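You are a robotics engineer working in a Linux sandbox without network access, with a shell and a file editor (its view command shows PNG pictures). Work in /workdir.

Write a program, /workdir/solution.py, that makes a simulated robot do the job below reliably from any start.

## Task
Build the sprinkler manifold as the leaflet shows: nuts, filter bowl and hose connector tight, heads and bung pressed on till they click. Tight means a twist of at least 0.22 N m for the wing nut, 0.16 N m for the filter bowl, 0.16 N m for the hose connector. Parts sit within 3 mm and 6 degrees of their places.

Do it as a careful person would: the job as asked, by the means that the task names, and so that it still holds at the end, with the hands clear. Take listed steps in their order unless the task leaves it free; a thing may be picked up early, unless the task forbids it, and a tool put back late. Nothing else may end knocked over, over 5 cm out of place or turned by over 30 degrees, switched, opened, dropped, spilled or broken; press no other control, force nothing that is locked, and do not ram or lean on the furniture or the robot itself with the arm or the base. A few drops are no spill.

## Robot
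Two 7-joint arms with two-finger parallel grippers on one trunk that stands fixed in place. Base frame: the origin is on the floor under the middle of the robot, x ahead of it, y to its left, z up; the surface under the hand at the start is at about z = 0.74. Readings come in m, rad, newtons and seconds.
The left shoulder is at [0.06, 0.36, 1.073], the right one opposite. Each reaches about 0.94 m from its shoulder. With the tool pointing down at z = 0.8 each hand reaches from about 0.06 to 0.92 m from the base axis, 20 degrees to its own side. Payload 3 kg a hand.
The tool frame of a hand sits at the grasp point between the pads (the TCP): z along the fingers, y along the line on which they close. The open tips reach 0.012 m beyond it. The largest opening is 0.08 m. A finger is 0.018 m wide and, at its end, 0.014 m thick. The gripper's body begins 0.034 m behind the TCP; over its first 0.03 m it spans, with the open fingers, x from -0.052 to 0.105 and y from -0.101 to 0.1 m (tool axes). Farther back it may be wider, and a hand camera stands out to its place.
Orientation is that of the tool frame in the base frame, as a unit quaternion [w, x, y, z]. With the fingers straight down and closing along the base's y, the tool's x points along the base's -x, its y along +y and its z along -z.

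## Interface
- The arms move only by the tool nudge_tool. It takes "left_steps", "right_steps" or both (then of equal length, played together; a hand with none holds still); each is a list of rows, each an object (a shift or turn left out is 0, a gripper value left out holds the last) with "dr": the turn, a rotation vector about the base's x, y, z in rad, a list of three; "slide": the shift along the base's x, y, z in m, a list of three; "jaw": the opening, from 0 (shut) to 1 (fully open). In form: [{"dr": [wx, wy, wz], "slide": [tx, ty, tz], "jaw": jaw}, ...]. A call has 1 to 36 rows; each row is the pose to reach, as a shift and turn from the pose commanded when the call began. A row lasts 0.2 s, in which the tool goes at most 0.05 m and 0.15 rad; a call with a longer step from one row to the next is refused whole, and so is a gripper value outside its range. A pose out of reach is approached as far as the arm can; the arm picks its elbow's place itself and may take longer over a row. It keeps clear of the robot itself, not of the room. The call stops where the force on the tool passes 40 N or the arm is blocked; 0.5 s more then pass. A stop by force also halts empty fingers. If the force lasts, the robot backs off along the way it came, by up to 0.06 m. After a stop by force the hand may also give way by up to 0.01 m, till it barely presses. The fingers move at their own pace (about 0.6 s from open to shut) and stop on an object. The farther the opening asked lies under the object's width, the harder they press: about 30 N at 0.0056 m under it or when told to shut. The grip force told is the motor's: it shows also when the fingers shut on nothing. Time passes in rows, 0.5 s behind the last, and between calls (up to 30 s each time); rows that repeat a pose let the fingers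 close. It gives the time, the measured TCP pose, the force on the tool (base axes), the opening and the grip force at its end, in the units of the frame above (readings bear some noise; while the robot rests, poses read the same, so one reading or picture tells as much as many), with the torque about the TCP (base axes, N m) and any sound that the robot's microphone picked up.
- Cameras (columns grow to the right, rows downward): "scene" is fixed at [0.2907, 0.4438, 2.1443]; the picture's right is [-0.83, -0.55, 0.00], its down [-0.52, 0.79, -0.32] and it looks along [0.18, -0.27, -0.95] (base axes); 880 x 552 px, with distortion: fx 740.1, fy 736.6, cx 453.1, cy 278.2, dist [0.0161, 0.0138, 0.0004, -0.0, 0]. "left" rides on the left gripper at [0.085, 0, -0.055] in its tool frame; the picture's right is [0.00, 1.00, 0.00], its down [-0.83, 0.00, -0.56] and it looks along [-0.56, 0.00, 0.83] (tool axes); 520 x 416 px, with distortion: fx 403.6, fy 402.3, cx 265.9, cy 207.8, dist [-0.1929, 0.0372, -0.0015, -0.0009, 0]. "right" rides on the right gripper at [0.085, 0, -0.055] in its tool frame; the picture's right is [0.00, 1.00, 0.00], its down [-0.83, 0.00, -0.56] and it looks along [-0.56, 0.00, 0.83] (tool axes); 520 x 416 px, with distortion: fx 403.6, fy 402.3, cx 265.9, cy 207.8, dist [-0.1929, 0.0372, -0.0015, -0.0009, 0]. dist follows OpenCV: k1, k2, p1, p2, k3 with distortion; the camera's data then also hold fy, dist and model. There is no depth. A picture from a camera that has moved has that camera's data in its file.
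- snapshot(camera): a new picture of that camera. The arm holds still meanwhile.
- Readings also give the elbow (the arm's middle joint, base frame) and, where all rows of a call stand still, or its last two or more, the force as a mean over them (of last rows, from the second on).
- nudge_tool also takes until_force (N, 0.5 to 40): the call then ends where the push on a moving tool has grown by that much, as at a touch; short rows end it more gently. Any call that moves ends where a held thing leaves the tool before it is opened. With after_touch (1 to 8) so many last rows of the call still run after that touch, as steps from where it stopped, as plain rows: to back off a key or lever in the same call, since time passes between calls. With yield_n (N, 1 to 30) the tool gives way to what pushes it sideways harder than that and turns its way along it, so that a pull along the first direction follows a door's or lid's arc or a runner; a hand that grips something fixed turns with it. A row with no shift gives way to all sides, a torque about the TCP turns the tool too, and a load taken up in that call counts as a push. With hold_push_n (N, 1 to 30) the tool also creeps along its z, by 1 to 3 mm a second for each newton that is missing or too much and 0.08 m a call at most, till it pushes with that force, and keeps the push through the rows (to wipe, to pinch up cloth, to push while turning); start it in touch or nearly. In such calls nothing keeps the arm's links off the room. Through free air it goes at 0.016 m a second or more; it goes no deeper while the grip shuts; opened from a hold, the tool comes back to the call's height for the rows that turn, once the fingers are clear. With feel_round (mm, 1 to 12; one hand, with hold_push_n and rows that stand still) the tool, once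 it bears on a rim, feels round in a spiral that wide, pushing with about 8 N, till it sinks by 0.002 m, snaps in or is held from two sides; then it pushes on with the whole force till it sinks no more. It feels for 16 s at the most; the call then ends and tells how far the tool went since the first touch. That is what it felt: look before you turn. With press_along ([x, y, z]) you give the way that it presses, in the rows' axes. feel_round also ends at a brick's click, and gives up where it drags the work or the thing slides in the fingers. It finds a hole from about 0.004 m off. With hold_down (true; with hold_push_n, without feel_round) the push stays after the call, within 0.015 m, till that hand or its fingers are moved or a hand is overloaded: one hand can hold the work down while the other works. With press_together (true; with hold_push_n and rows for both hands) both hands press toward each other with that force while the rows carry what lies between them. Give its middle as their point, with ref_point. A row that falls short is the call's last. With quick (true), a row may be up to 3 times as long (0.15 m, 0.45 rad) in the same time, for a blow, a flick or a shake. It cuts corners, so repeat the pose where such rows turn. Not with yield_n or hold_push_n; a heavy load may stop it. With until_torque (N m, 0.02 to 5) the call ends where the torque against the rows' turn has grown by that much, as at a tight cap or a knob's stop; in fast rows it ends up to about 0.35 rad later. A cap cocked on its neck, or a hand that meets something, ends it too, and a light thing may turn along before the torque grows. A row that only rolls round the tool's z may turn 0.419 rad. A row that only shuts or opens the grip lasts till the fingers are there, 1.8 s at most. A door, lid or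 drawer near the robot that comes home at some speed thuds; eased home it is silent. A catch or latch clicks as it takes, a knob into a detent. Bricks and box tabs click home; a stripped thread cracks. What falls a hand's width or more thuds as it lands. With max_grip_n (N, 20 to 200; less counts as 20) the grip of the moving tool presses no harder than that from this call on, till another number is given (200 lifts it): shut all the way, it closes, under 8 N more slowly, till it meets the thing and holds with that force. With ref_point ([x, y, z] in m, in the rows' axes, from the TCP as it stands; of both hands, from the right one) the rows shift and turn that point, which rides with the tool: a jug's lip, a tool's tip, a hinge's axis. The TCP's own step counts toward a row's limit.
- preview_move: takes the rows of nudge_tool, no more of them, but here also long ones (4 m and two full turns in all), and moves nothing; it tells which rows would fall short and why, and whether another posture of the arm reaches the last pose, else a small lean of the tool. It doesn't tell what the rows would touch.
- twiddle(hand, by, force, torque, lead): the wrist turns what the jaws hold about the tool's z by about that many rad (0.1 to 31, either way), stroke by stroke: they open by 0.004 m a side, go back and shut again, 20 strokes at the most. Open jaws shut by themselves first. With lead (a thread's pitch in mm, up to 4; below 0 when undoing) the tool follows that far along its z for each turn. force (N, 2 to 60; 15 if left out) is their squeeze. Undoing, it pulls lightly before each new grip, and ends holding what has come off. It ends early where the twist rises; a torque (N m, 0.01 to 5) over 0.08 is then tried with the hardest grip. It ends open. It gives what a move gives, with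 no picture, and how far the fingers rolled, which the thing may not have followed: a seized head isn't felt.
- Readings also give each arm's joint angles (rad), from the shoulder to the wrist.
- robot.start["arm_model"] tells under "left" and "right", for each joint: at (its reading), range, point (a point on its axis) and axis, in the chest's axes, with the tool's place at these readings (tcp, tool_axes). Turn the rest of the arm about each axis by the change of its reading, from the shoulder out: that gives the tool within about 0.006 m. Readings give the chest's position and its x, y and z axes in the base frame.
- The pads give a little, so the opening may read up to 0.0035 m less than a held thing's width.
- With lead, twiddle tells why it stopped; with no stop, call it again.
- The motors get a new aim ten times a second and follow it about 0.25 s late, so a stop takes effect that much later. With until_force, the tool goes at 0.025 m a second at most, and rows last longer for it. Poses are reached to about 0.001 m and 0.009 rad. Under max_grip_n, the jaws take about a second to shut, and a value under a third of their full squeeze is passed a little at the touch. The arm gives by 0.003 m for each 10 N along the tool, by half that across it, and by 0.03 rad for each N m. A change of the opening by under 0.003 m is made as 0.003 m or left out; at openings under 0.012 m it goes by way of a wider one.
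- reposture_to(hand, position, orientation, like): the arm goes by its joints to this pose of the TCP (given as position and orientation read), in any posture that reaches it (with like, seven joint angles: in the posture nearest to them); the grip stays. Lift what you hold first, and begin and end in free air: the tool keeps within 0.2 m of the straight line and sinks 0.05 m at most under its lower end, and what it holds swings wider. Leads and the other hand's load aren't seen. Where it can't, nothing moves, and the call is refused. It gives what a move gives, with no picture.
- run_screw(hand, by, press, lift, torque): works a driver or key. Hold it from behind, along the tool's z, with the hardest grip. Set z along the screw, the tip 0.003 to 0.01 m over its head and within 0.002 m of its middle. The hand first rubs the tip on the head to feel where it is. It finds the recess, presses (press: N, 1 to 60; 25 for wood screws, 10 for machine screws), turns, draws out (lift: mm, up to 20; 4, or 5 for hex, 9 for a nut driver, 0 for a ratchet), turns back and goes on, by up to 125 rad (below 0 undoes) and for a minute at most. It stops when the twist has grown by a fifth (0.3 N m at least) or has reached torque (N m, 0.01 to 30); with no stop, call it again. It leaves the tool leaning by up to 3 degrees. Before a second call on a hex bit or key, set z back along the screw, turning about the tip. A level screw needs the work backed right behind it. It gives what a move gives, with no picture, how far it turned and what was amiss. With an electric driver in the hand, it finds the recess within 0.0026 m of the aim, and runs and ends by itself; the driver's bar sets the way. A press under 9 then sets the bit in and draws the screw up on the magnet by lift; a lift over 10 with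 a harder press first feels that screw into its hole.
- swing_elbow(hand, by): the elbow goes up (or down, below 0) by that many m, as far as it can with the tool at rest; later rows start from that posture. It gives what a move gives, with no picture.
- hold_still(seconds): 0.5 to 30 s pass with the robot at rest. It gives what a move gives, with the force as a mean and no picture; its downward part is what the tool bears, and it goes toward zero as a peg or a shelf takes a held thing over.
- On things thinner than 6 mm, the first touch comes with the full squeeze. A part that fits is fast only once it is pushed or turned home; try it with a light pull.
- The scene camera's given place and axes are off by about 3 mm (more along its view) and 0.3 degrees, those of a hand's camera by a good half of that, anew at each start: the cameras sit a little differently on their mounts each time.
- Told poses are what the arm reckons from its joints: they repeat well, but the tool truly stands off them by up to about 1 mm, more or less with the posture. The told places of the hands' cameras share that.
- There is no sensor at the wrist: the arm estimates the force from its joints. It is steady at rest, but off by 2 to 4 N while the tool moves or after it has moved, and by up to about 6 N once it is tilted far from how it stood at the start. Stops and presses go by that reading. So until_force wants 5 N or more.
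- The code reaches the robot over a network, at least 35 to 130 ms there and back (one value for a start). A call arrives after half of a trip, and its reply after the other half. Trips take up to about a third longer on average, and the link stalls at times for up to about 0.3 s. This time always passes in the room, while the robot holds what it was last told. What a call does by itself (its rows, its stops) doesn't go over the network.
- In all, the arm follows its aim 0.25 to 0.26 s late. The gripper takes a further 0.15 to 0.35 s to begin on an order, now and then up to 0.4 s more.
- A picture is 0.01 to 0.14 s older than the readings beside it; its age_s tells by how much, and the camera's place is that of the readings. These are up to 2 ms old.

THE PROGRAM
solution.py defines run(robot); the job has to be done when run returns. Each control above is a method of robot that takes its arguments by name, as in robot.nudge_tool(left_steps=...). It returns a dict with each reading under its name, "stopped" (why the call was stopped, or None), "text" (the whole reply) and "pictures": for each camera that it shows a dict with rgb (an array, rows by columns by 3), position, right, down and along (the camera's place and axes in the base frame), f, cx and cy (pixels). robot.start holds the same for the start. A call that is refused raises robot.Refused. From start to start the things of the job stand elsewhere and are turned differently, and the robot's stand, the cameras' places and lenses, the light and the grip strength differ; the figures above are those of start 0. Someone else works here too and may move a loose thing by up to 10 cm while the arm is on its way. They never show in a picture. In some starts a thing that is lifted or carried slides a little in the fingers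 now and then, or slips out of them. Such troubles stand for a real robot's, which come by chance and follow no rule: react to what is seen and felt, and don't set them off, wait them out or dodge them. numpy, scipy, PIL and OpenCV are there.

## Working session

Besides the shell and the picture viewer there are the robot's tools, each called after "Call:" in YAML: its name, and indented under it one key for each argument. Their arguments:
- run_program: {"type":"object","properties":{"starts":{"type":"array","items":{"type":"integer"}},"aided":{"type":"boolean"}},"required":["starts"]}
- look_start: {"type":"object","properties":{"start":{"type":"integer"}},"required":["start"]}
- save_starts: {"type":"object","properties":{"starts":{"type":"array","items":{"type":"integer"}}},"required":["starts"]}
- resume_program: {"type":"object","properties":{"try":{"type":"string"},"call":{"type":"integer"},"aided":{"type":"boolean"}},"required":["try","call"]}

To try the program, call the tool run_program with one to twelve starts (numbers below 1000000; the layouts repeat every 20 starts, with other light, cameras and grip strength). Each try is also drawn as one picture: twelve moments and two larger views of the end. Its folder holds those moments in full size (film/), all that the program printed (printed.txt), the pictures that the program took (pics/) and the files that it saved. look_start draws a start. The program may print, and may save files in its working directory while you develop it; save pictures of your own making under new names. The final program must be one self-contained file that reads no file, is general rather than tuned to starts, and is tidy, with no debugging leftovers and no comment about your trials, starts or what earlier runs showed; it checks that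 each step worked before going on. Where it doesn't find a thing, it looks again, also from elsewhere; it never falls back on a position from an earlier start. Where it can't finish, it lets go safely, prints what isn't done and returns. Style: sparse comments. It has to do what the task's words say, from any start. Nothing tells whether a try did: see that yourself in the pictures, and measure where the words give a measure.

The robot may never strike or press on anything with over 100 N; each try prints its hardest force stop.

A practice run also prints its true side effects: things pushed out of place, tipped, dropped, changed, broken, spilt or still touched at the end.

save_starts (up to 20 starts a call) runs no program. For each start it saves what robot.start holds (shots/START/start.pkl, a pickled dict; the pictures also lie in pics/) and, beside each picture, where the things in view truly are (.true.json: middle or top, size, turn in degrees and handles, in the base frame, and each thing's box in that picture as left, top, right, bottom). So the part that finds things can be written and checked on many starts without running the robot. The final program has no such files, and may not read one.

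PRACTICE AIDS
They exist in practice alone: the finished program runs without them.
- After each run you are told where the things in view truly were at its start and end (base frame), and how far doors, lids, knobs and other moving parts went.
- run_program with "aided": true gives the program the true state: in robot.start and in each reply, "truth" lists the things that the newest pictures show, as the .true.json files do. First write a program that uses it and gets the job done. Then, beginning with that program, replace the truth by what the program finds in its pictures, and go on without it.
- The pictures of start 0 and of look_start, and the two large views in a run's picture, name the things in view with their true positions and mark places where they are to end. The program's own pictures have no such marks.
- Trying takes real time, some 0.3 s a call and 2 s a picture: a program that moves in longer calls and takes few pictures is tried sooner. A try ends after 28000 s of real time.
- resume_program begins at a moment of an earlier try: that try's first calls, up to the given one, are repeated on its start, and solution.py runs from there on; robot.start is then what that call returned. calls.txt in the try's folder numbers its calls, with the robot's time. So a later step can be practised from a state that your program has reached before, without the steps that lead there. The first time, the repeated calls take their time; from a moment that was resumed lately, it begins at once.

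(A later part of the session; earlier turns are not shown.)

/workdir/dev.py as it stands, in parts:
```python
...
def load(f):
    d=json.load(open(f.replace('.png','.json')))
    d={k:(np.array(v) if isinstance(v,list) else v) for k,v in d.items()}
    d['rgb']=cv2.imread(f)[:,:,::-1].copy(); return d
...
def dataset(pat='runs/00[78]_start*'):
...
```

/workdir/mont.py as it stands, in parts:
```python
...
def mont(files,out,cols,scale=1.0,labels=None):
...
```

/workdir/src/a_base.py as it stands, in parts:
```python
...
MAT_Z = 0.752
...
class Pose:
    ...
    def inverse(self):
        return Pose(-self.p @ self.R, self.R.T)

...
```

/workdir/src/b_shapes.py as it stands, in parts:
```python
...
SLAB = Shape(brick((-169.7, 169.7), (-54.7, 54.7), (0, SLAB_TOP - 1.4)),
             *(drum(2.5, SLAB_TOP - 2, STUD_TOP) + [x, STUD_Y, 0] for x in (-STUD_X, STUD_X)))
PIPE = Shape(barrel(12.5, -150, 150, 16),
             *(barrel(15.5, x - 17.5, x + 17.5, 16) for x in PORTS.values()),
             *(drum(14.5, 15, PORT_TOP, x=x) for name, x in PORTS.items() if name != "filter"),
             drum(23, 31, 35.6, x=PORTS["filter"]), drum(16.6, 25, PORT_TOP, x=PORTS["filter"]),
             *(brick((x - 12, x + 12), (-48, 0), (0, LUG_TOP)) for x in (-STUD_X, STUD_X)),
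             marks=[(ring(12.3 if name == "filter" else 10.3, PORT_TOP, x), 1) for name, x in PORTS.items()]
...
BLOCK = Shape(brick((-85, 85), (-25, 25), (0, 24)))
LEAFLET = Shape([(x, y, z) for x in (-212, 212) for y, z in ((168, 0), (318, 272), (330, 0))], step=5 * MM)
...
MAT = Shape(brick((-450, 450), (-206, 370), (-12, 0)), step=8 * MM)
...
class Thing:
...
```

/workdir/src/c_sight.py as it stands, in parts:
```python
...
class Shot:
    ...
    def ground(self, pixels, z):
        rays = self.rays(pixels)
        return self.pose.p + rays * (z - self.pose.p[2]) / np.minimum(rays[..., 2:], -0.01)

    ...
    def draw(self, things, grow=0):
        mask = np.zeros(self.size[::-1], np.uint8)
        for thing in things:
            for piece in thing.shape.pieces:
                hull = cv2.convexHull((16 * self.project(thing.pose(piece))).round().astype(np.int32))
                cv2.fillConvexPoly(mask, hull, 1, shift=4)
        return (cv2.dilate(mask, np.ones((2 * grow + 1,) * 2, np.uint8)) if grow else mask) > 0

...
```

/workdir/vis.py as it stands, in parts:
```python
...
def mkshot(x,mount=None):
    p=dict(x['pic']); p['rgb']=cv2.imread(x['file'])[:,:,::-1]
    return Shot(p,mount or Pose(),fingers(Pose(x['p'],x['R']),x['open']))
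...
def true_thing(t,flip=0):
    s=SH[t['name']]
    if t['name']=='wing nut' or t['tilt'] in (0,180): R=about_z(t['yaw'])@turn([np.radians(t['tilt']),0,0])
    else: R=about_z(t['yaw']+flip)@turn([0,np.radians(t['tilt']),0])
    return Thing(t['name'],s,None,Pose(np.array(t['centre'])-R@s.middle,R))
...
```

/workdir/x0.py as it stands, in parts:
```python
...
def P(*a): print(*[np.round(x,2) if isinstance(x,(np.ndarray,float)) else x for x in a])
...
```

```bash
cd /workdir && cat x0.py x1.py x2.py dev.py vis.py t1.py c1.py py build.sh show.py mont.py
```

```text
import pickle, os
np.set_printoptions(suppress=True,linewidth=250)
SH={'manifold pipe':PIPE,'wing nut':NUT,'filter screen':SCREEN,'filter bowl':BOWL,'hose connector':CONNECTOR,'flushing bung':BUNG,'rubber grommet':GROMMET,'long riser':riser_shape(120),'medium riser':riser_shape(100),'short riser':riser_shape(80),'red sprinkler head':HEAD,'green sprinkler head':HEAD,'blue sprinkler head':HEAD,'mounting slab':SLAB,'riser block':BLOCK}
def true_thing(t,flip=0):
    s=SH[t['name']]
    if t['name']=='wing nut' or t['tilt'] in (0,180): R=about_z(t['yaw'])@turn([np.radians(t['tilt']),0,0])
    else: R=about_z(t['yaw']+flip)@turn([0,np.radians(t['tilt']),0])
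    return Thing(t['name'],s,None,Pose(np.array(t['centre'])-R@s.middle,R))
TR={}
def snap(a):
    o=a.robot.snapshot(camera=a.side)
    TR['now']=o.get('truth',[])
    return Shot(o['pictures'][a.side],a.mount,fingers(a.pose,a.opening))
def tr(name): return [t for t in TR['now'] if t['name']==name]
def P(*a): print(*[np.round(x,2) if isinstance(x,(np.ndarray,float)) else x for x in a])
def st(a,tag): P(tag,'t',a.reply['t'],'p',(a.pose.p-[0,0,MAT_Z])*1000,'y/p',float(a.yaw),float(a.pitch),'o',a.opening*1000,'F',a.force,'T',a.torque,(a.reply['stopped'] or '')[11:70]); extra(a)
def go(a,p,yaw=None,pitch=None,**k):
    ok=a.follow([(p,a.yaw if yaw is None else yaw,a.pitch if pitch is None else pitch)],**k)
    return ok
def exact(a,p,yaw,pitch):
    for i in range(4):
        go(a,p,yaw,pitch)
        if norm(a.pose.p-p)<0.00015 and abs(a.yaw-yaw)<.15 and abs(a.pitch-pitch)<.15: break
    P('  exact',i,(a.pose.p-p)*1000,float(a.yaw-yaw),float(a.pitch-pitch))
def jaw(a,o,**k): return a.send([a.pose],o,**k)
def pp(t): return np.r_[(t.pose.p-[0,0,MAT_Z])*1000,t.pose.yaw,np.degrees(np.arcsin(t.pose.R[2,:2]))]
def save(A,**k):
    pickle.dump(dict(start=A['start'],mount={s:(A[s].mount.p,A[s].mount.R) for s in('left','right')},yaw={s:A[s].yaw for s in('left','right')},poses={n:(p.p,p.R) for n,p in k.items()}),open('state.pkl','wb'))
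def begin(robot,f=None):
    if f is None:
        A={s:Arm(robot,s) for s in('left','right')}; A['start']={k:v for k,v in robot.start.items() if k!='pictures'}; return A,{}
    S=pickle.load(open(f,'rb')); now=robot.start; robot.start=S['start']
    A={s:Arm(robot,s) for s in('left','right')}; A['start']=S['start']
    for s in('left','right'):
        A[s].mount=Pose(*S['mount'][s]); A[s].yaw=S['yaw'][s]; A[s].read(robot.hold_still(seconds=0.5)); A[s].aim=A[s].pose
    return A,{n:Pose(*p) for n,p in S['poses'].items()}
def extra(a):
    t=[l for l in a.reply['text'].split('\n') if not l.startswith(('t:','left_','right_','chest','left joints','right joints','stopped in row'))]
    if t: print('   >>',' | '.join(t)[:400])
def find_lying(a,name,near,shot):
    t=min(tr(name),key=lambda t:norm(np.array(t['centre'][:2])-near)); best=None
    for flip in (0,180):
        th=true_thing(dict(t,yaw=t['yaw']+flip))
        th.pose,sc=fit(th,[shot],freedom((2,2,0),(0,0,4))); P(name,flip,sc,th.centre*1000,th.pose.axis)
        if best is None or sc>best[0]: best=(sc,th)
    return best[1]
def exact(a,p,yaw,pitch):
    go(a,p,yaw,pitch)
    P('  exact',(a.pose.p-p)*1000,float(a.yaw-yaw),float(a.pitch-pitch))
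def world(S,skip=()):
    T=[]
    for f in ('scene','left','right'):
        for t in pickle.loads(pickle.dumps(__import__('json').load(open('/workdir/shots/3/pics/000_%s.true.json'%f))))['things']:
            if t['name'] not in('manifold pipe','mounting slab')+tuple(skip) and not any(norm(np.array(k['centre'])-t['centre'])<0.01 and k['name']==t['name'] for k in T): T.append(t)
    return [true_thing(t) for t in T]+[Thing('pipe',PIPE,None,S['pipe'])]+[Thing(n,s,None,S['slab']) for n,s in(('slab',SLAB),('mat',MAT),('table',TABLE),('leaflet',LEAFLET))]
def usable(a,W,target,p,yaw,pitch,opening):
    p=np.atleast_2d(p); yaw,pitch=np.broadcast_arrays(np.atleast_1d(yaw),np.atleast_1d(pitch)); R=tool_axes(yaw,pitch)
    r1=Relief(W,p[0]); r2=Relief(W+target,p[0])
    return np.minimum(r1.room(placed(finger_skin(opening),p,R),0),r2.room(placed(HAND.skin,p,R),0.5))*a.postures(p,yaw,pitch)[1]
def lying_pick(a,W,th,zc,opening,low=0.0013):
    h=heading(th.pose.axis); c=th.pose([0,0,zc]); C=[]
    for yaw,ps in ((h,(-51,-48,-45)),(h+180,(32,35,38,41))):
        for p0 in ps: C.append((c-tool_axes(yaw,p0)@pad_point(p0,c[2]-MAT_Z-low),wrap(yaw+45*a.sign)-45*a.sign,p0))
    r=usable(a,W,[th],*[np.array(x) for x in zip(*C)],opening); P('rooms',r,[round(c[1]) for c in C])
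    return C[int(np.argmax(r))] if r.max()>0 else None
def roll(a,deg,step=15,dz=0,**k):
    n=int(np.ceil(abs(deg)/step)); b=a.aim
    return a.send([Pose(b.p+UP*dz*i/n,turn(-b.axis*np.radians(deg*i/n))@b.R) for i in range(1,n+1)],**k)
def mean(a):
    a.read(a.robot.hold_still(seconds=0.5)); return np.r_[a.force,a.torque@a.pose.axis]
def best_yaw(a,W,target,c,pad,opening,pitch=0,prefer=0):
    Y=np.arange(-105,106,15.)-20*a.sign; p=c-tool_axes(Y,pitch)@pad
    r=usable(a,W,target,p,Y,pitch,opening); i=np.argmax(r-np.abs(Y-prefer)/60-100*(r==0)); P('  room',r[i],Y[i]); return p[i],Y[i]
def over(a,p,yaw,pitch,h=0.16,**k):
    z=max(MAT_Z+h,p[2]); ok=a.follow([([*a.pose.p[:2],max(z,a.pose.p[2])],a.yaw,a.pitch),([*p[:2],z],yaw,pitch),(p,yaw,pitch)],**k)
    if not ok: st(a,'OVERFAIL'); raise SystemExit
def pick(a,W,th,zc,rise,w,h=0.16,grip=200):
    W2=[x for x in W if x is not th]; pad=pad_point(0,rise); a.free=True
    g,yaw=best_yaw(a,W2,[th],th.pose([0,0,zc]),pad,w+0.010)
    over(a,g+UP*0.05,yaw,0,h,jaw=w+0.010)
    th.pose,sc=fit(th,[snap(a)],freedom((2,2,0)),W2); P(th.name,sc,pp(th))
    g=th.pose([0,0,zc])-tool_axes(yaw,0)@pad
    go(a,g,step=0.012); jaw(a,0,max_grip_n=grip); P('  opening',a.opening*1000)
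    th.pose,sc=fit(th,[snap(a)],freedom((1.5,1.5,0)),W2); rel=a.pose.inverse()*th.pose; P('  rel',sc,rel.p*1000)
    return rel
def put(a,W,th,rel,port,z,w,h=0.16,forces=(5,12,20,30)):
    W2=[x for x in W if x is not th]; pipe=[x for x in W if x.name=='pipe'][0]
    at=lambda z: pipe.pose(np.array([PORTS[port],0,z])*MM)
    g,yaw=best_yaw(a,W2,[],at(z-16),rel.p,w+0.006)
    over(a,g+UP*0.045,yaw,0,h); s=snap(a)
    pipe.pose,sc=fit(pipe,[s],freedom((1,1,0),(0,0,.2)),[x for x in W2 if x is not pipe]+[th.at(a.pose*rel)]); P('  pipe',sc,pp(pipe))
    g=at(z+4)-tool_axes(yaw,0)@rel.p; exact(a,g,yaw,0); a.free=False
    for f in forces:
        go(a,a.aim.p-UP*0.035,step=0.001,until_force=f); P('  F',f,'z',pipe.pose.inverse()((a.pose*rel).p)*1000,a.force); extra(a)
    snap(a); th.pose=a.pose*rel
def leave(a,w): jaw(a,w+0.006); go(a,a.pose.p+UP*0.05); a.free=True; snap(a)
def W_(W,n,k=0): return [x for x in W if x.name==n][k]
def stand(a,W,name,zc,w,spot):
    th0=W_(W,name); W2=[x for x in W if x is not th0]; a.free=True
    over(a,np.array([*th0.centre[:2],0.85]),0,0,jaw=w+0.012)
    th=find_lying(a,name,th0.centre[:2],snap(a)); c=lying_pick(a,W2,th,zc,w+0.012)
    g,yaw,p0=c; p1=p0-90*np.sign(p0)
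    over(a,g+UP*0.04,yaw,p0); go(a,g,step=0.01); jaw(a,0,max_grip_n=200); st(a,'grip'); rel=a.pose.inverse()*th.pose
    y1=-25 if p1>0 else -190
    g=spot-tool_axes(y1,p1)@rel.p; P(usable(a,W2,[],g,y1,p1,w+0.012))
    over(a,g+UP*0.01,y1,p1); snap(a); go(a,g-UP*0.004,step=0.002,until_force=5); P((a.pose*rel).p*1000)
    jaw(a,w+0.012); go(a,a.pose.p+UP*0.07); th0.pose=Pose(spot); return th0
def screw_test(a,th,rel,pipe,w,grip):
    y0=a.yaw; z=lambda: pipe.pose.inverse()((a.pose*rel).p)[2]*1000
    for i in range(30):
        roll(a,-(120 if i else 60),8,until_torque=0.25,hold_push_n=4); P(' stroke',float(a.yaw),z(),float(a.torque[2]),a.force[2]); extra(a)
        if a.reply['stopped']: break
        jaw(a,w+0.008); roll(a,120,22); jaw(a,0,max_grip_n=grip)
    snap(a); print(tr(th.name)[0]['foot_top_z'],tr(th.name)[0]['yaw'])
def screw_test(a,th,rel,pipe,port,w,grip,n=30,lead=0):
    y0=a.yaw; z0=a.pose.p[2]; c=(a.pose*rel).p; c[:2]=pipe.pose([PORTS[port]*MM,0,0])[:2]
    for i in range(n):
        y1=y0-(120 if i else 60)
        go(a,c-tool_axes(y1,0)@rel.p,y1,0,until_torque=0.45); stop=a.reply['stopped']; F=mean(a); snap(a); t=tr(th.name)[0]
        P(' stroke',float(a.yaw),(a.pose.p-c)*1000,F,t['centre'],t['yaw'],stop and stop[:30]); extra(a)
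        if stop: break
        y0=y1+120; jaw(a,w+0.008); go(a,np.r_[c[:2],z0],y0,0); jaw(a,0,max_grip_n=grip)
def curve(a,th,c,rel,w,n,grip=200,per=16):
    for k in range(n):
        y=a.yaw; o=[]
        for i in range(per):
            y-=5; go(a,c-tool_axes(y,0)@rel.p,y,0); extra(a); snap(a); o.append((a.yaw,tr(th.name)[0]['yaw'],a.torque[2],a.opening*1000,tr(th.name)[0]['foot_top_z'][0]*1000))
        P(np.array(o).T); jaw(a,w+0.008); go(a,c-tool_axes(y+per*5,0)@rel.p,y+per*5,0); jaw(a,0,max_grip_n=grip)
    jaw(a,w+0.008)
def run(robot):
    print(os.getcwd(),os.path.exists('/workdir/NOTES.md'))
    A,_=begin(robot); a=A['left']
    go(a,[0.55,0.15,1.05],0,-5); snap(a)
    pipe=true_thing(tr('manifold pipe')[0]); r=[t for t in robot.start['truth'] if t['name']=='long riser'][0]; c=np.array(r['centre'])-0.293*level(r['yaw'])-0.033*level(r['yaw']+90); c[2]=MAT_Z; slab=Thing('slab',SLAB,None,Pose(c,about_z(r['yaw'])))
    for a in (A['right'],A['left']):
        if a.side=='right': go(A['left'],[0.5,0.45,1.1],0,0)
        shots=[]
        for yaw in (-70,70,0): go(a,pipe.centre+[0,0.03*a.sign,0.15],yaw*a.sign,0); shots.append(snap(a))
        for t in (pipe,slab): t.pose,sc=fit(t,shots[2:],freedom((4,4,0),(0,0,1.5)),reach=(14,5,3))
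        a.mount,sc=calibrate(shots,[pipe,slab],[],Pose()); P(sc,a.mount.p*1000,pp(pipe),pp(slab))
        if a.side=='right': go(a,[0.5,-0.45,1.1],0,0)
    g=pipe.pose(np.array([-20,0,45])*MM); yaw=pipe.pose.yaw+90
    go(a,g+UP*0.05,yaw,0,jaw=0.038); exact(a,g+UP*0.05,yaw,0)
    pipe.pose,sc=fit(pipe,[snap(a)],freedom((2,2,0),(0,0,1))); P('pipe',sc,pp(pipe))
    g=pipe.pose(np.array([-20,0,45])*MM)
    exact(a,g,yaw,0); st(a,'down')
    jaw(a,0,max_grip_n=60); st(a,'grip'); print(a.reply['text'])
    rel=a.pose.inverse()*pipe.pose
    def inhand():
        nonlocal rel
        pipe.pose=a.pose*rel; s=snap(a)
        pipe.pose,sc=fit(pipe,[s],freedom((2,2,2),(2,2,1))); rel=a.pose.inverse()*pipe.pose; P('inhand',sc,pp(pipe),rel.p*1000); return s
    inhand()
    go(a,g+UP*0.07); st(a,'up'); inhand()
    goal=slab.pose*Pose([0,0,SLAB_TOP*MM]); yaw=slab.pose.yaw+90
    holes=np.array([0,LUG_Y*MM,0])
    def target(h):
        R=tool_axes(yaw,0); return goal(holes)+UP*h-R@rel(holes)
    exact(a,target(0.035),yaw,0); s=inhand()
    slab.pose,sc=fit(slab,[s],freedom((1,1,0),(0,0,.5)),[pipe]); P('slab',sc,pp(slab)); goal=slab.pose*Pose([0,0,SLAB_TOP*MM])
    yaw=a.yaw+wrap(slab.pose.yaw-pipe.pose.yaw)
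    exact(a,target(0.028),yaw,0); inhand()
    go(a,target(-0.005),step=0.003,until_force=8); st(a,'lowered'); print(a.reply['text']); inhand()
    jaw(a,0.04); go(a,a.pose.p+UP*0.06); s=snap(a)
    pipe.pose,sc=fit(pipe,[s],freedom((2,2,2),(0,0,1))); P('pipe',sc,pp(pipe))
    save(A,pipe=pipe.pose,slab=slab.pose)
def run(robot):
    A,S=begin(robot,'/workdir/runs/024_start3/state.pkl'); a=A['left']; b=A['right']
    pipe=Thing('pipe',PIPE,None,S['pipe']); th=Thing('hose connector',CONNECTOR); a.free=False; rel=S['rel']
    screw_test(a,th,rel,pipe,'connector',0.016,200,n=11)
    c=pipe.pose([-0.138,0,0]); c[2]=a.pose.p[2]
    jaw(a,0.024); go(a,c,20,0); jaw(a,0,max_grip_n=200)
    curve(a,th,c,Pose(),0.016,1)
    c[2]=pipe.pose.p[2]+0.0595
    jaw(a,0.04); go(a,a.pose.p,-70,0); go(a,c,-70,0,step=0.005,until_force=8); st(a,'dn'); jaw(a,0,max_grip_n=200)
    curve(a,th,c,Pose(),0.032,1,per=9)
    go(a,c+UP*0.08); snap(a)
import cv2, numpy as np, json, glob, pickle
from mont import mont
def load(f):
    d=json.load(open(f.replace('.png','.json')))
    d={k:(np.array(v) if isinstance(v,list) else v) for k,v in d.items()}
    d['rgb']=cv2.imread(f)[:,:,::-1].copy(); return d
def proj(d,P):
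    P=np.asarray(P,float)-d['position']; z=P@d['along']; x=P@d['right']/z; y=P@d['down']/z
    k1,k2,p1,p2,k3=d['dist']; r=x*x+y*y; s=1+k1*r+k2*r*r
    return np.stack([d['f']*(x*s+2*p1*x*y+p2*(r+2*x*x))+d['cx'],d['fy']*(y*s+p1*(r+2*y*y)+2*p2*x*y)+d['cy']],-1)
def rect(d,o,u,v,ur,vr,s=8,grid=5,gamma=1.0):
    U,V=np.meshgrid(np.arange(ur[0],ur[1],1/s),np.arange(vr[1],vr[0],-1/s))
    P=np.array(o)+(U[...,None]*np.array(u)+V[...,None]*np.array(v))/1000
    m=proj(d,P).astype(np.float32)
    im=cv2.remap(d['rgb'][:,:,::-1].copy(),m[...,0],m[...,1],cv2.INTER_CUBIC)
    im=(255*(im/255.)**gamma).astype(np.uint8)
    for a in range(int(np.ceil(ur[0]/grid))*grid,ur[1],grid):
        for b in range(int(np.ceil(vr[0]/grid))*grid,vr[1],grid):
            x=int((a-ur[0])*s); y=int((vr[1]-b)*s)
            cv2.circle(im,(x,y),1 if (a or b) else 3,(255,255,0) if (a%(2*grid) or b%(2*grid)) else (0,0,255),-1)
        if a%(2*grid)==0: cv2.putText(im,str(a),(int((a-ur[0])*s)-8,12),0,0.4,(255,0,0),1)
    for b in range(int(np.ceil(vr[0]/grid))*grid,vr[1],grid):
        if b%(2*grid)==0: cv2.putText(im,str(b),(0,int((vr[1]-b)*s)+4),0,0.4,(255,0,0),1)
    return im
def ax(yaw):
    a=np.radians(yaw); return np.array([np.cos(a),np.sin(a),0]),np.array([-np.sin(a),np.cos(a),0])
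Z=np.array([0,0,1.])
def dataset(pat='runs/00[78]_start*'):
    out={}
    for d in sorted(glob.glob(pat)):
        L=pickle.load(open(d+'/log.pkl','rb'))
        f=[x for x in sorted(glob.glob(d+'/pics/*.png')) if '/000_' not in x]
        e=[x for x in L['log'] if x['tag']!='ik']
        assert len(e)==len(f)
        for x,ff in zip(e,f): x['file']=ff
        L['shots']=e; out[int(d.split('start')[1])]=L
    return out
from dev import *
import time
for _f in sorted(glob.glob('src/[a-d]_*.py')): exec(compile(open(_f).read(),_f,'exec'))
def mkshot(x,mount=None):
    p=dict(x['pic']); p['rgb']=cv2.imread(x['file'])[:,:,::-1]
    return Shot(p,mount or Pose(),fingers(Pose(x['p'],x['R']),x['open']))
SH={'manifold pipe':PIPE,'wing nut':NUT,'filter screen':SCREEN,'filter bowl':BOWL,'hose connector':CONNECTOR,'flushing bung':BUNG,'rubber grommet':GROMMET,'long riser':riser_shape(120),'medium riser':riser_shape(100),'short riser':riser_shape(80),'red sprinkler head':HEAD,'green sprinkler head':HEAD,'blue sprinkler head':HEAD,'mounting slab':SLAB,'riser block':BLOCK}
def true_thing(t,flip=0):
    s=SH[t['name']]
    if t['name']=='wing nut' or t['tilt'] in (0,180): R=about_z(t['yaw'])@turn([np.radians(t['tilt']),0,0])
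    else: R=about_z(t['yaw']+flip)@turn([0,np.radians(t['tilt']),0])
    return Thing(t['name'],s,None,Pose(np.array(t['centre'])-R@s.middle,R))
def overlay(shot,things,others=(),scale=2,crop=None,gamma=1.0):
    im=cv2.resize(shot.rgb[:,:,::-1],None,fx=scale,fy=scale,interpolation=cv2.INTER_CUBIC)
    if gamma!=1: im=(255*(im/255.)**gamma).astype(np.uint8)
    for t in things:
        _,px,_=shot.contour(t,[o for o in list(things)+list(others) if o is not t])
        for p in px: cv2.circle(im,tuple((((p+0.5)*scale-0.5)*8).round().astype(int)),5,(255,255,0),-1,cv2.LINE_AA,3)
    if crop:
        c=(shot.project(things[0].centre)*scale).astype(int); h=crop*scale
        im=cv2.copyMakeBorder(im,2*h,2*h,2*h,2*h,cv2.BORDER_CONSTANT); c=c.clip(-h,np.array(shot.size)*scale+h)+2*h; im=im[c[1]-h:c[1]+h,c[0]-h:c[0]+h]
    return im[::-1,::-1].copy()
from vis import *
D=dataset(); CAL={}
for s,L in D.items():
    c,yaw=L['slab']
    for side in ('left','right'):
        shots=[mkshot(x) for x in L['shots'] if x['tag']=='calib' and x['side']==side]
        pipe=true_thing([t for t in L['T'] if t['name']=='manifold pipe'][0]); slab=Thing('slab',SLAB,None,Pose(c,about_z(yaw)))
        t0=time.time()
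        for t in (pipe,slab): t.pose,sc=fit(t,shots[1:2],freedom((4,4,0),(0,0,1.5)),reach=(14,5,3))
        m,sc=calibrate(shots,[pipe,slab],[],Pose())
        CAL[s,side]=(m,pipe.pose,slab.pose)
        print(s,side,(m.p*1000).round(2),np.degrees(rotvec(m.R)).round(2),round(sc,2),(pipe.centre*1000).round(1),round(pipe.pose.yaw,2),(slab.centre*1000).round(1)[:2],round(slab.pose.yaw,2),round(time.time()-t0,1))
        if s==21 and side=='left': mont([overlay(x,[pipe,slab]) for x in shots[:2]],'v/a.png',2)
pickle.dump({k:[(p.p,p.R) for p in v] for k,v in CAL.items()},open('cal.pkl','wb'))
import pickle
def run(robot):
    A={s:Arm(robot,s) for s in ('left','right')}
    T=[]; log=[]
    def add(o):
        for t in o['truth']:
            if not any(k['name']==t['name'] and norm(np.array(k['centre'])-t['centre'])<0.01 for k in T): T.append(t)
    add(robot.start)
    def snap(a,tag):
        o=robot.snapshot(camera=a.side); add(o)
        pic={k:v for k,v in o['pictures'][a.side].items() if k!='rgb'}
        log.append(dict(tag=tag,side=a.side,p=a.pose.p,R=a.pose.R,open=a.opening,q=a.joints,truth=o['truth'],pic=pic))
    def go(a,p,yaw,pitch):
        q,ok,_=a.postures(p,yaw,pitch)
        if not ok[0]: return False
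        if not a.follow([(p,yaw,pitch)]): print('fail',a.reply['text'][-200:])
        log.append(dict(tag='ik',q=q[0],got=a.joints,p=p,yaw=yaw,pitch=pitch,at=a.pose.p,side=a.side))
        return True
    def look(a,t,dist,yaw,pitch,tag):
        R=tool_axes(yaw,pitch); p=np.array(t)-R@(CAMERA_ALONG*dist+CAMERA_AT)
        if go(a,p,yaw,pitch): snap(a,tag)
        else: print('noreach',tag)
    for a in A.values():
        look(a,[0.66,0.2*a.sign,MAT_Z],0.55,-12*a.sign,-10,'first')
    r=[t for t in T if t['name']=='long riser'][0]
    u=level(r['yaw']); v=level(r['yaw']+90); c=np.array(r['centre'])-0.293*u-0.03*v; c[2]=MAT_Z
    for a in A.values():
        look(a,c-a.sign*0.26*u-0.09*v,0.40,r['yaw']+90,-14,'survey')
        look(a,c-a.sign*0.38*u+0.0*v,0.42,r['yaw']+90+a.sign*10,-4,'survey')
    pipe=[t for t in T if t['name']=='manifold pipe'][0]
    for a in A.values():
        p=np.array(pipe['centre'])+[0,0.03*a.sign,0.15]
        for yaw in (-70,0,70): go(a,p,yaw*a.sign,0); snap(a,'calib')
        go(a,p+[0,0,0.05],0,0)
        if a.side=='left':
            look(a,c-0.036*v+0.03*UP,0.2,r['yaw']+90,5,'studs')
            go(a,a.pose.p+[0,0,0.05],0,0)
            look(a,c+0.19*v+0.09*UP,0.42,r['yaw']+90,22,'leaflet')
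        for t in sorted(T,key=lambda t:t['centre'][1]*a.sign):
            if t['name'] in('manifold pipe','mounting slab','riser block'): continue
            if (t['name'].split()[-1] in('riser','head','grommet'))!=(a.side=='right'): continue
            p=np.array(t['centre']); p[2]=t['foot_top_z'][1]+0.055
            if a.side=='right':
                d=min(np.hypot(*(p-k['centre'])[:2]) for k in T if 'riser' in k['name'])
                if d<0.14: p[2]=max(p[2],0.90)
            else: p[2]=max(p[2],0.84)
            yaw=a.bearing(p)
            for pitch in (0,10,20,30):
                if a.postures(p,yaw,pitch)[1][0]: break
            p=p-level(yaw)*np.tan(np.radians(pitch))*(p[2]-t['centre'][2])
            hi=0.93 if a.side=='right' else 0.87
            a.follow([([*a.pose.p[:2],max(hi,a.pose.p[2])],a.yaw,a.pitch),([*p[:2],max(hi,p[2])],yaw,pitch),(p,yaw,pitch)])
            snap(a,t['name']); log[-1]['thing']=t
        a.follow([([*a.pose.p[:2],1.0],a.yaw,0),([0.5,0.45*a.sign,1.1],0,0)])
    pickle.dump(dict(log=log,T=T,slab=(c,r['yaw'])),open('log.pkl','wb'))
#!/bin/bash
cd /workdir; PYTHONPATH=/workdir:$PYTHONPATH OMP_NUM_THREADS=1 OPENBLAS_NUM_THREADS=1 exec python3 "$@"
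#!/bin/bash
cd /workdir; cat src/*.py "$@" > solution.py
import sys,glob,cv2
from mont import mont
d=sorted(glob.glob('runs/%s*'%sys.argv[1]))[0]
f=[x for x in sorted(glob.glob(d+'/pics/*.png')) if '/000_' not in x]
sel=eval('f[%s]'%sys.argv[2]) if ':' in sys.argv[2] else [f[int(i)] for i in sys.argv[2].split(',')]
cols=int(sys.argv[3]) if len(sys.argv)>3 else 3; sc=float(sys.argv[4]) if len(sys.argv)>4 else 1
print(len(f))
mont([cv2.imread(x)[::-1,::-1].copy() if 'scene' not in x else cv2.imread(x) for x in sel],'v/a.png',cols,sc,[x.split('/')[-1][:-4] for x in sel])
import cv2, numpy as np, sys
def mont(files,out,cols,scale=1.0,labels=None):
    ims=[cv2.imread(f) if isinstance(f,str) else f for f in files]
    ims=[cv2.resize(i,None,fx=scale,fy=scale,interpolation=cv2.INTER_AREA if scale<1 else cv2.INTER_CUBIC) for i in ims]
    h=max(i.shape[0] for i in ims); w=max(i.shape[1] for i in ims)
    rows=(len(ims)+cols-1)//cols
    M=np.zeros((rows*h,cols*w,3),np.uint8)
    for k,i in enumerate(ims):
        r,c=divmod(k,cols); M[r*h:r*h+i.shape[0],c*w:c*w+i.shape[1]]=i
        if labels: cv2.putText(M,str(labels[k]),(c*w+4,r*h+16),0,0.55,(0,255,255),2)
    cv2.imwrite(out,M)
```

View /workdir/start0/pics/000_scene.png

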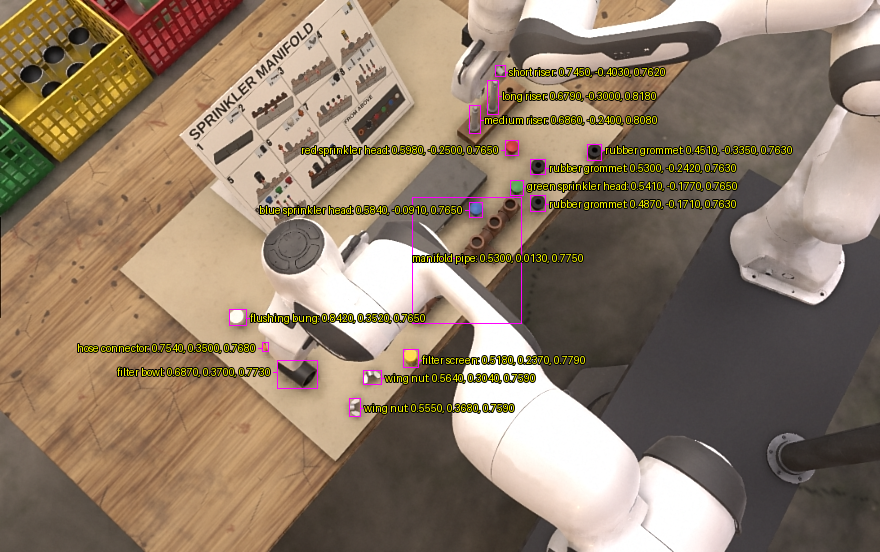

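```bash
cd /workdir && cat > t3.py <<'EOF'
from vis import *
D=dataset()
print(sorted(D))
import sys
ss=[int(a) for a in sys.argv[2].split(',')]
ims=[];lab=[]
for s in ss:
    for x in D[s]['shots']:
        if x['tag']==sys.argv[1]: ims.append(cv2.imread(x['file'])[::-1,::-1].copy()); lab.append('%d %s'%(s,x['side']))
mont(ims,'v/a.png',4,0.9,lab)
EOF
./py t3.py first 20,21,22,24,25,27
```

```text
[20, 21, 22, 24, 25, 27, 29, 31, 32, 35, 37, 38]
```

View /workdir/v/a.png

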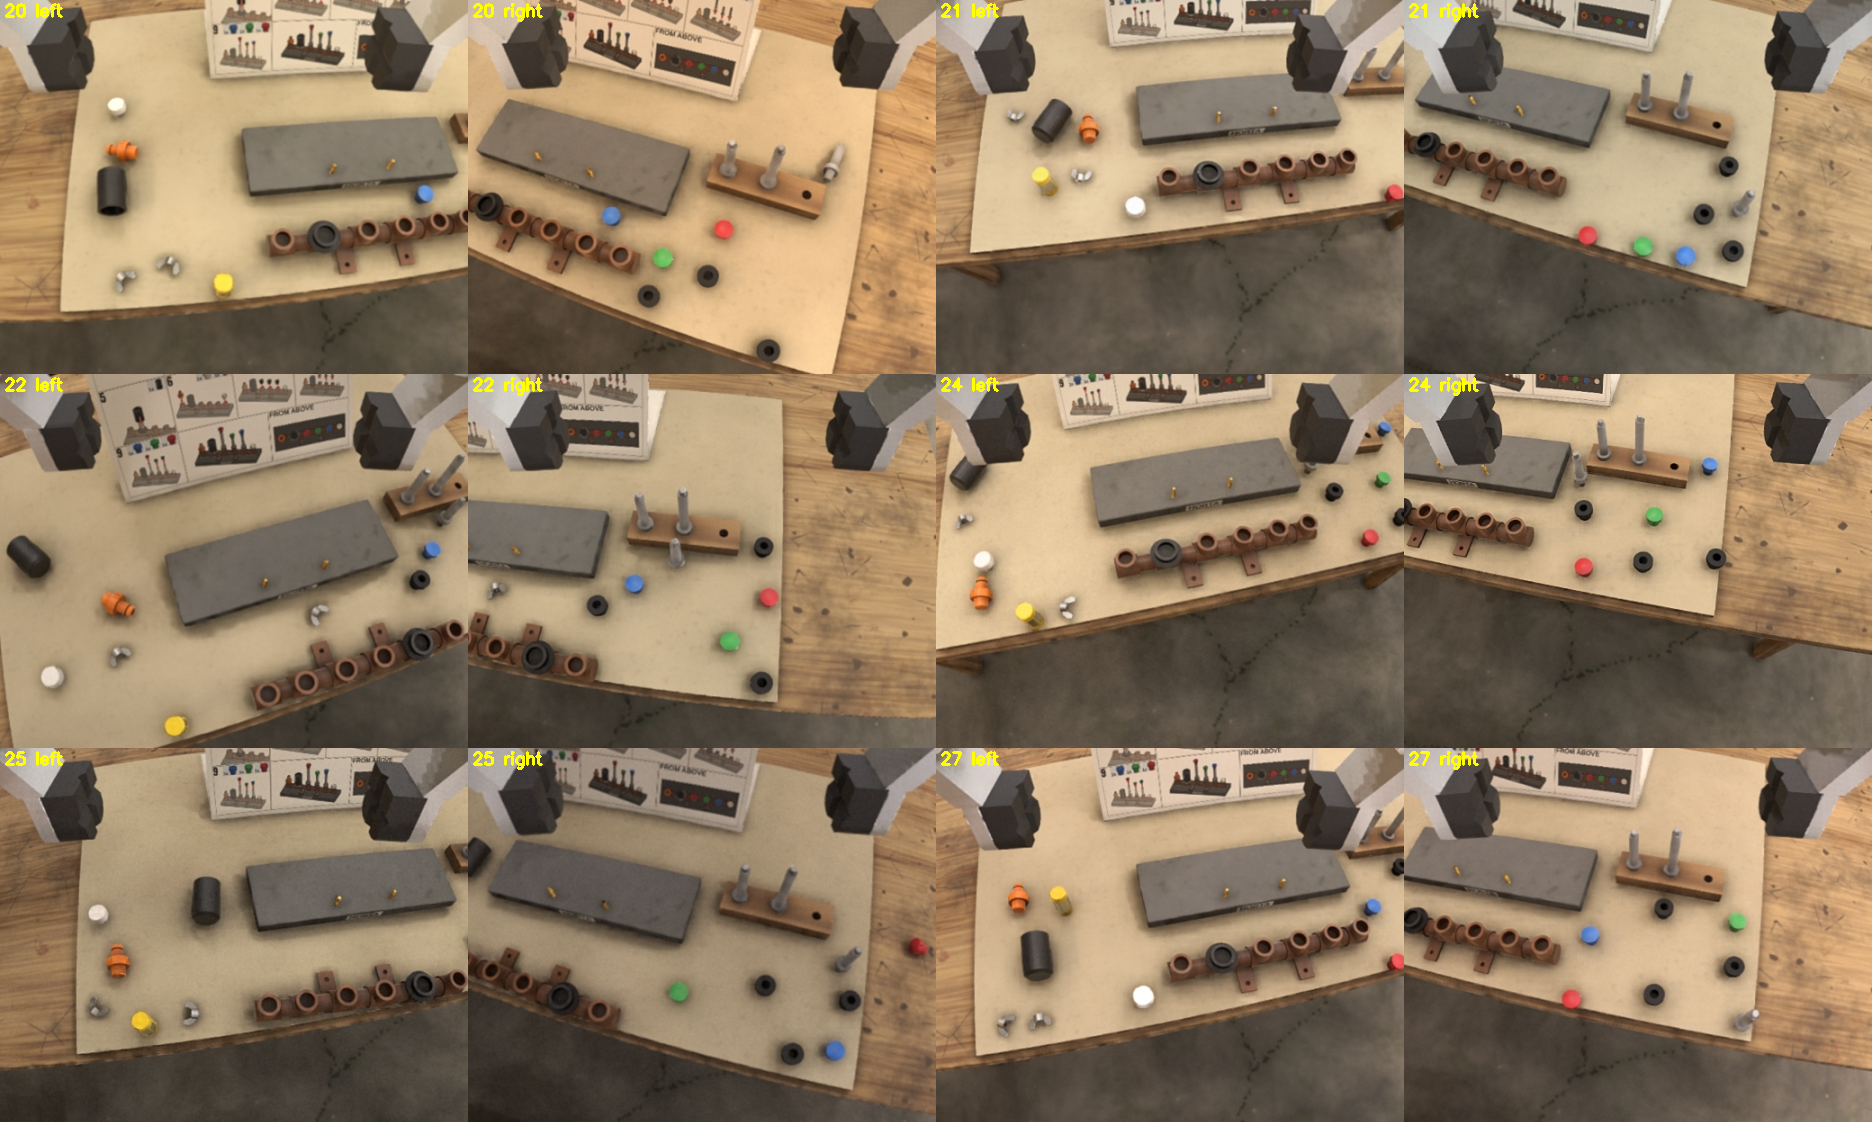

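```bash
cd /workdir && ./py t3.py survey 29,31,37 && ./py - <<'EOF'
from vis import *
D=dataset()
x=D[29]['shots'][0]
print(x['pic'].keys(), x['truth'][0])
import collections
for s in D: print(s, [t['name'] for t in D[s]['T']].__len__(), collections.Counter(x['tag'] for x in D[s]['shots']).total())
EOF
```

```text
[20, 21, 22, 24, 25, 27, 29, 31, 32, 35, 37, 38]
dict_keys(['position', 'right', 'down', 'along', 'f', 'cx', 'cy', 'fy', 'dist', 'model', 'age_s']) {'name': 'manifold pipe', 'centre': [0.627, -0.02, 0.775], 'size': [0.312, 0.071, 0.046], 'yaw': -88.0, 'tilt': 0, 'foot_top_z': [0.752, 0.798]}
20 17 29
29 16 28
21 17 29
22 18 29
24 16 29
25 19 29
27 18 29
31 16 29
32 16 29
35 19 30
37 19 30
38 18 29
```

View /workdir/v/a.png

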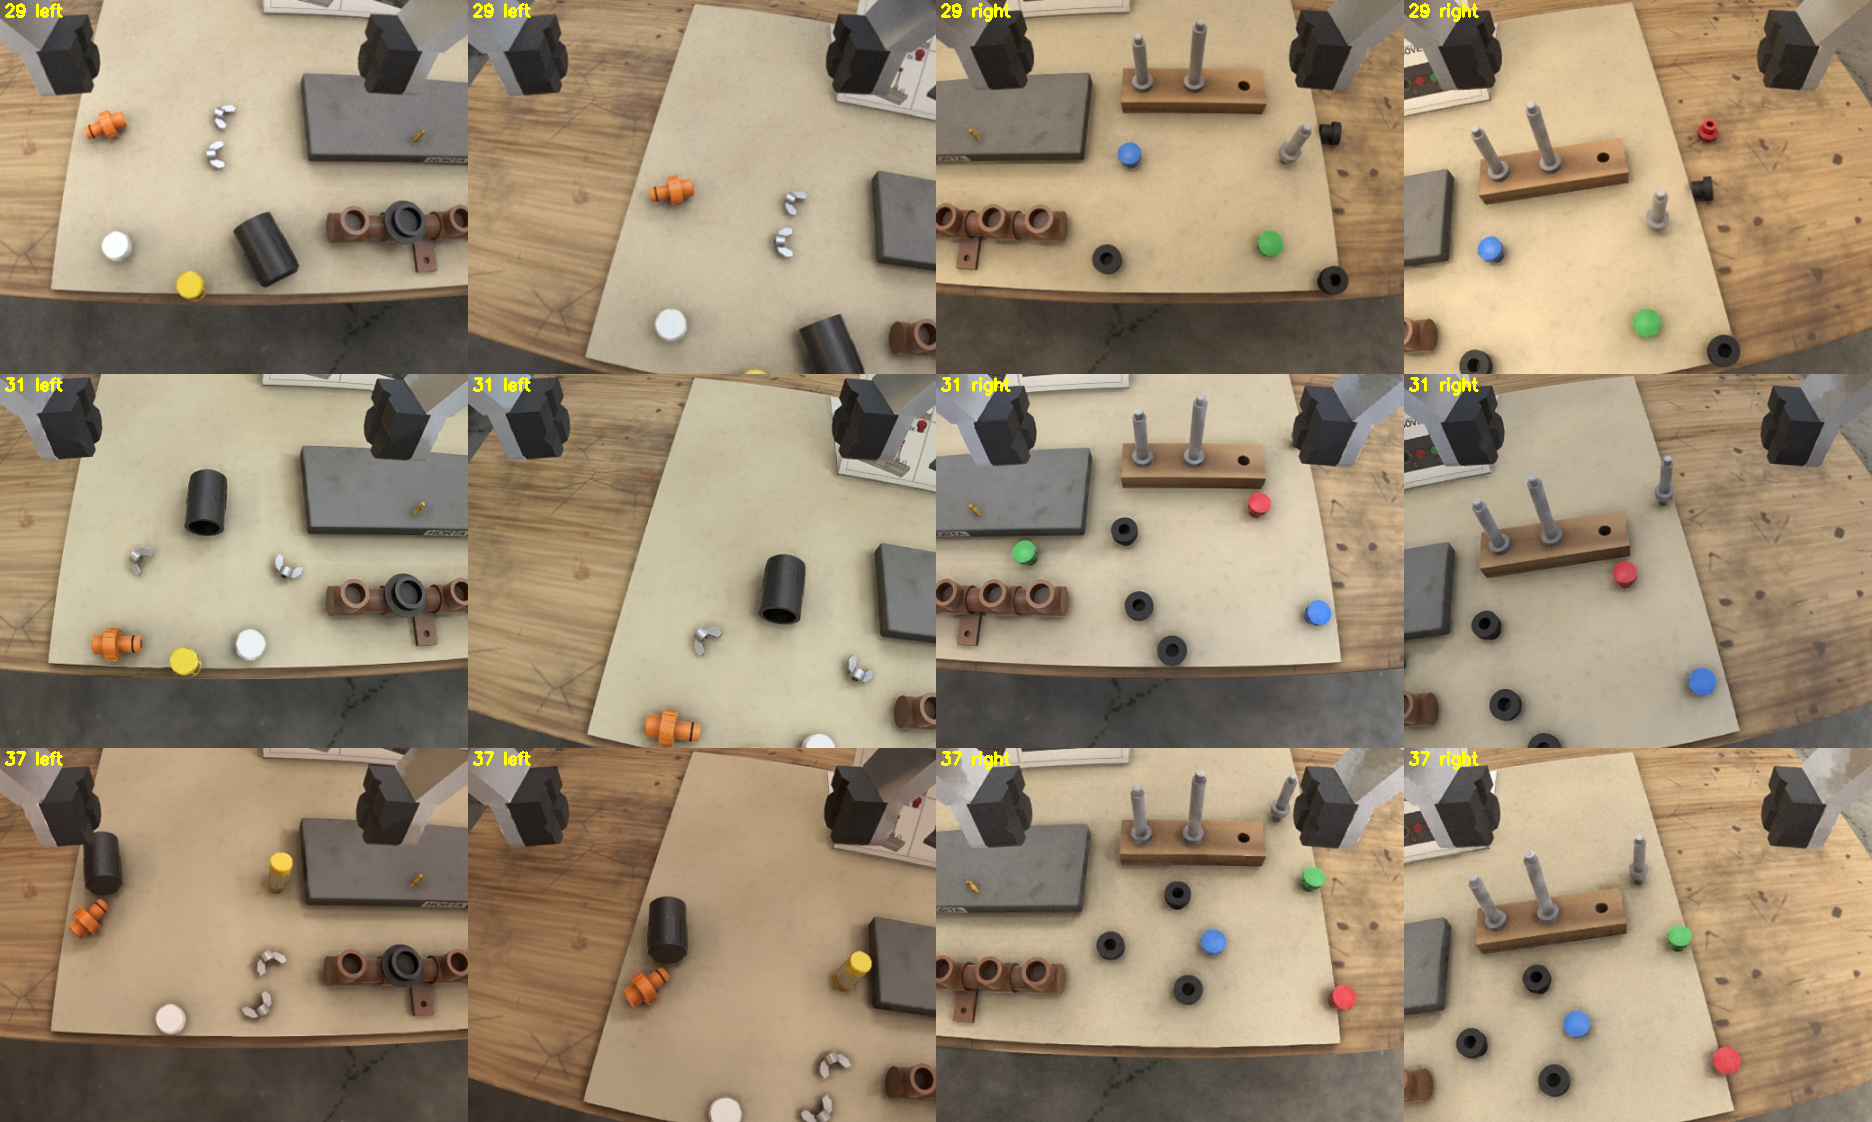

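```bash
cd /workdir && cat > t4.py <<'EOF'
from vis import *
D=dataset(); CAL=pickle.load(open('cal.pkl','rb'))
F={}
import collections
tilts=collections.defaultdict(set)
for s,L in D.items():
    seen={}
    for n,x in enumerate(L['shots']):
        for t in x['truth']:
            tilts[t['name']].add((t['tilt'],tuple(t['foot_top_z']),round(t['centre'][2],3)))
        if x['tag'] in('calib','leaflet','studs'): continue
        m,pp,sp=[Pose(*p) for p in CAL[s,x['side']]]
        sh=mkshot(x,m)
        T=[true_thing(t) for t in x['truth'] if t['name'] not in('mounting slab','manifold pipe','riser block')]
        fix=[Thing('slab',SLAB,None,sp),Thing('pipe',PIPE,None,pp),Thing('block',BLOCK,None,sp*Pose([0.293,0.033,0])),Thing('leaflet',LEAFLET,None,sp)]
        al=T+fix+sh.blinds
        mat=sh.draw([Thing('mat',MAT,None,sp)])
        px=np.stack(np.meshgrid(np.arange(0,520),np.arange(0,416)),-1)
        g=sp.inverse()(sh.ground(px,MAT_Z)); free=~sh.draw(al,5)
        mat=(np.abs(g[...,0])<0.44)&(g[...,1]>-0.2)&(g[...,1]<0.36)&free
        tab=(np.abs(g[...,0])>0.47)&(g[...,1]>-0.18)&(g[...,1]<0.36)&(np.abs(g[...,0])<0.6)&free
        if mat.sum()<3000: continue
        rgb=cv2.GaussianBlur(sh.rgb.astype(np.float32),(0,0),0.8)+8
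        ref=np.median(rgb[mat],0); lg=np.log(rgb/ref)
        f=np.stack([lg[...,1],lg[...,0]-lg[...,1],lg[...,2]-lg[...,1]],-1)
        def add(k,m):
            v=f[m]; F.setdefault(k,[]).append(v[np.random.permutation(len(v))[:300]])
        add('mat',mat); add('table',tab); F.setdefault('ref',[]).append(np.r_[ref[1]/100,np.log(ref[0]/ref[1]),np.log(ref[2]/ref[1])][None])
        add('shadow',(np.abs(g[...,0])<0.44)&(g[...,1]>-0.2)&(g[...,1]<0.16)&~sh.draw(al,3)&sh.draw(T,12))
        for t in T+fix:
            m=cv2.erode(sh.draw([t]).astype(np.uint8),np.ones((5,5),np.uint8))>0
            add(t.name,m&~sh.draw([o for o in al if o is not t],2))
np.set_printoptions(precision=2,suppress=True,linewidth=200)
F={k:np.vstack(v) for k,v in F.items()}; pickle.dump(F,open('v/F.pkl','wb'))
for k,v in F.items(): print('%22s'%k,*np.percentile(v,[2,15,50,85,98],axis=0).T)
for k,v in tilts.items(): print(k,sorted(v))
ims=[]
for a,b,ra,rb in((1,2,(-1.1,1.7),(-1.3,1.0)),(2,0,(-1.3,1.0),(-2.3,0.7))):
    im=np.full((800,900,3),255,np.uint8); rng=np.random.default_rng(3)
    for k,v in F.items():
        if k in('ref','leaflet'): continue
        c=tuple(int(i) for i in rng.integers(0,220,3)); P=np.c_[(v[:,a]-ra[0])/(ra[1]-ra[0])*900,(rb[1]-v[:,b])/(rb[1]-rb[0])*800].astype(int)
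        for p in P[np.random.permutation(len(P))[:1200]]: cv2.circle(im,tuple(p),1,c,-1)
        F[k]=v; cv2.putText(im,k,tuple(np.median(P,0).astype(int)),0,0.5,(0,0,0),1)
    for t in np.arange(-2.5,2,0.5):
        cv2.putText(im,str(t),(int((t-ra[0])/(ra[1]-ra[0])*900),790),0,0.4,(0,0,255)); cv2.putText(im,str(t),(2,int((rb[1]-t)/(rb[1]-rb[0])*800)),0,0.4,(0,0,255))
    ims.append(im)
mont(ims,'v/a.png',2)
EOF
./py t4.py
```

```text
Traceback (most recent call last):
  File "/workdir/t4.py", line 14, in <module>
    T=[true_thing(t) for t in x['truth'] if t['name'] not in('mounting slab','manifold pipe','riser block')]
       ~~~~~~~~~~^^^
  File "/workdir/vis.py", line 9, in true_thing
    s=SH[t['name']]
      ~~^^^^^^^^^^^
KeyError: 'manifold work board'
```

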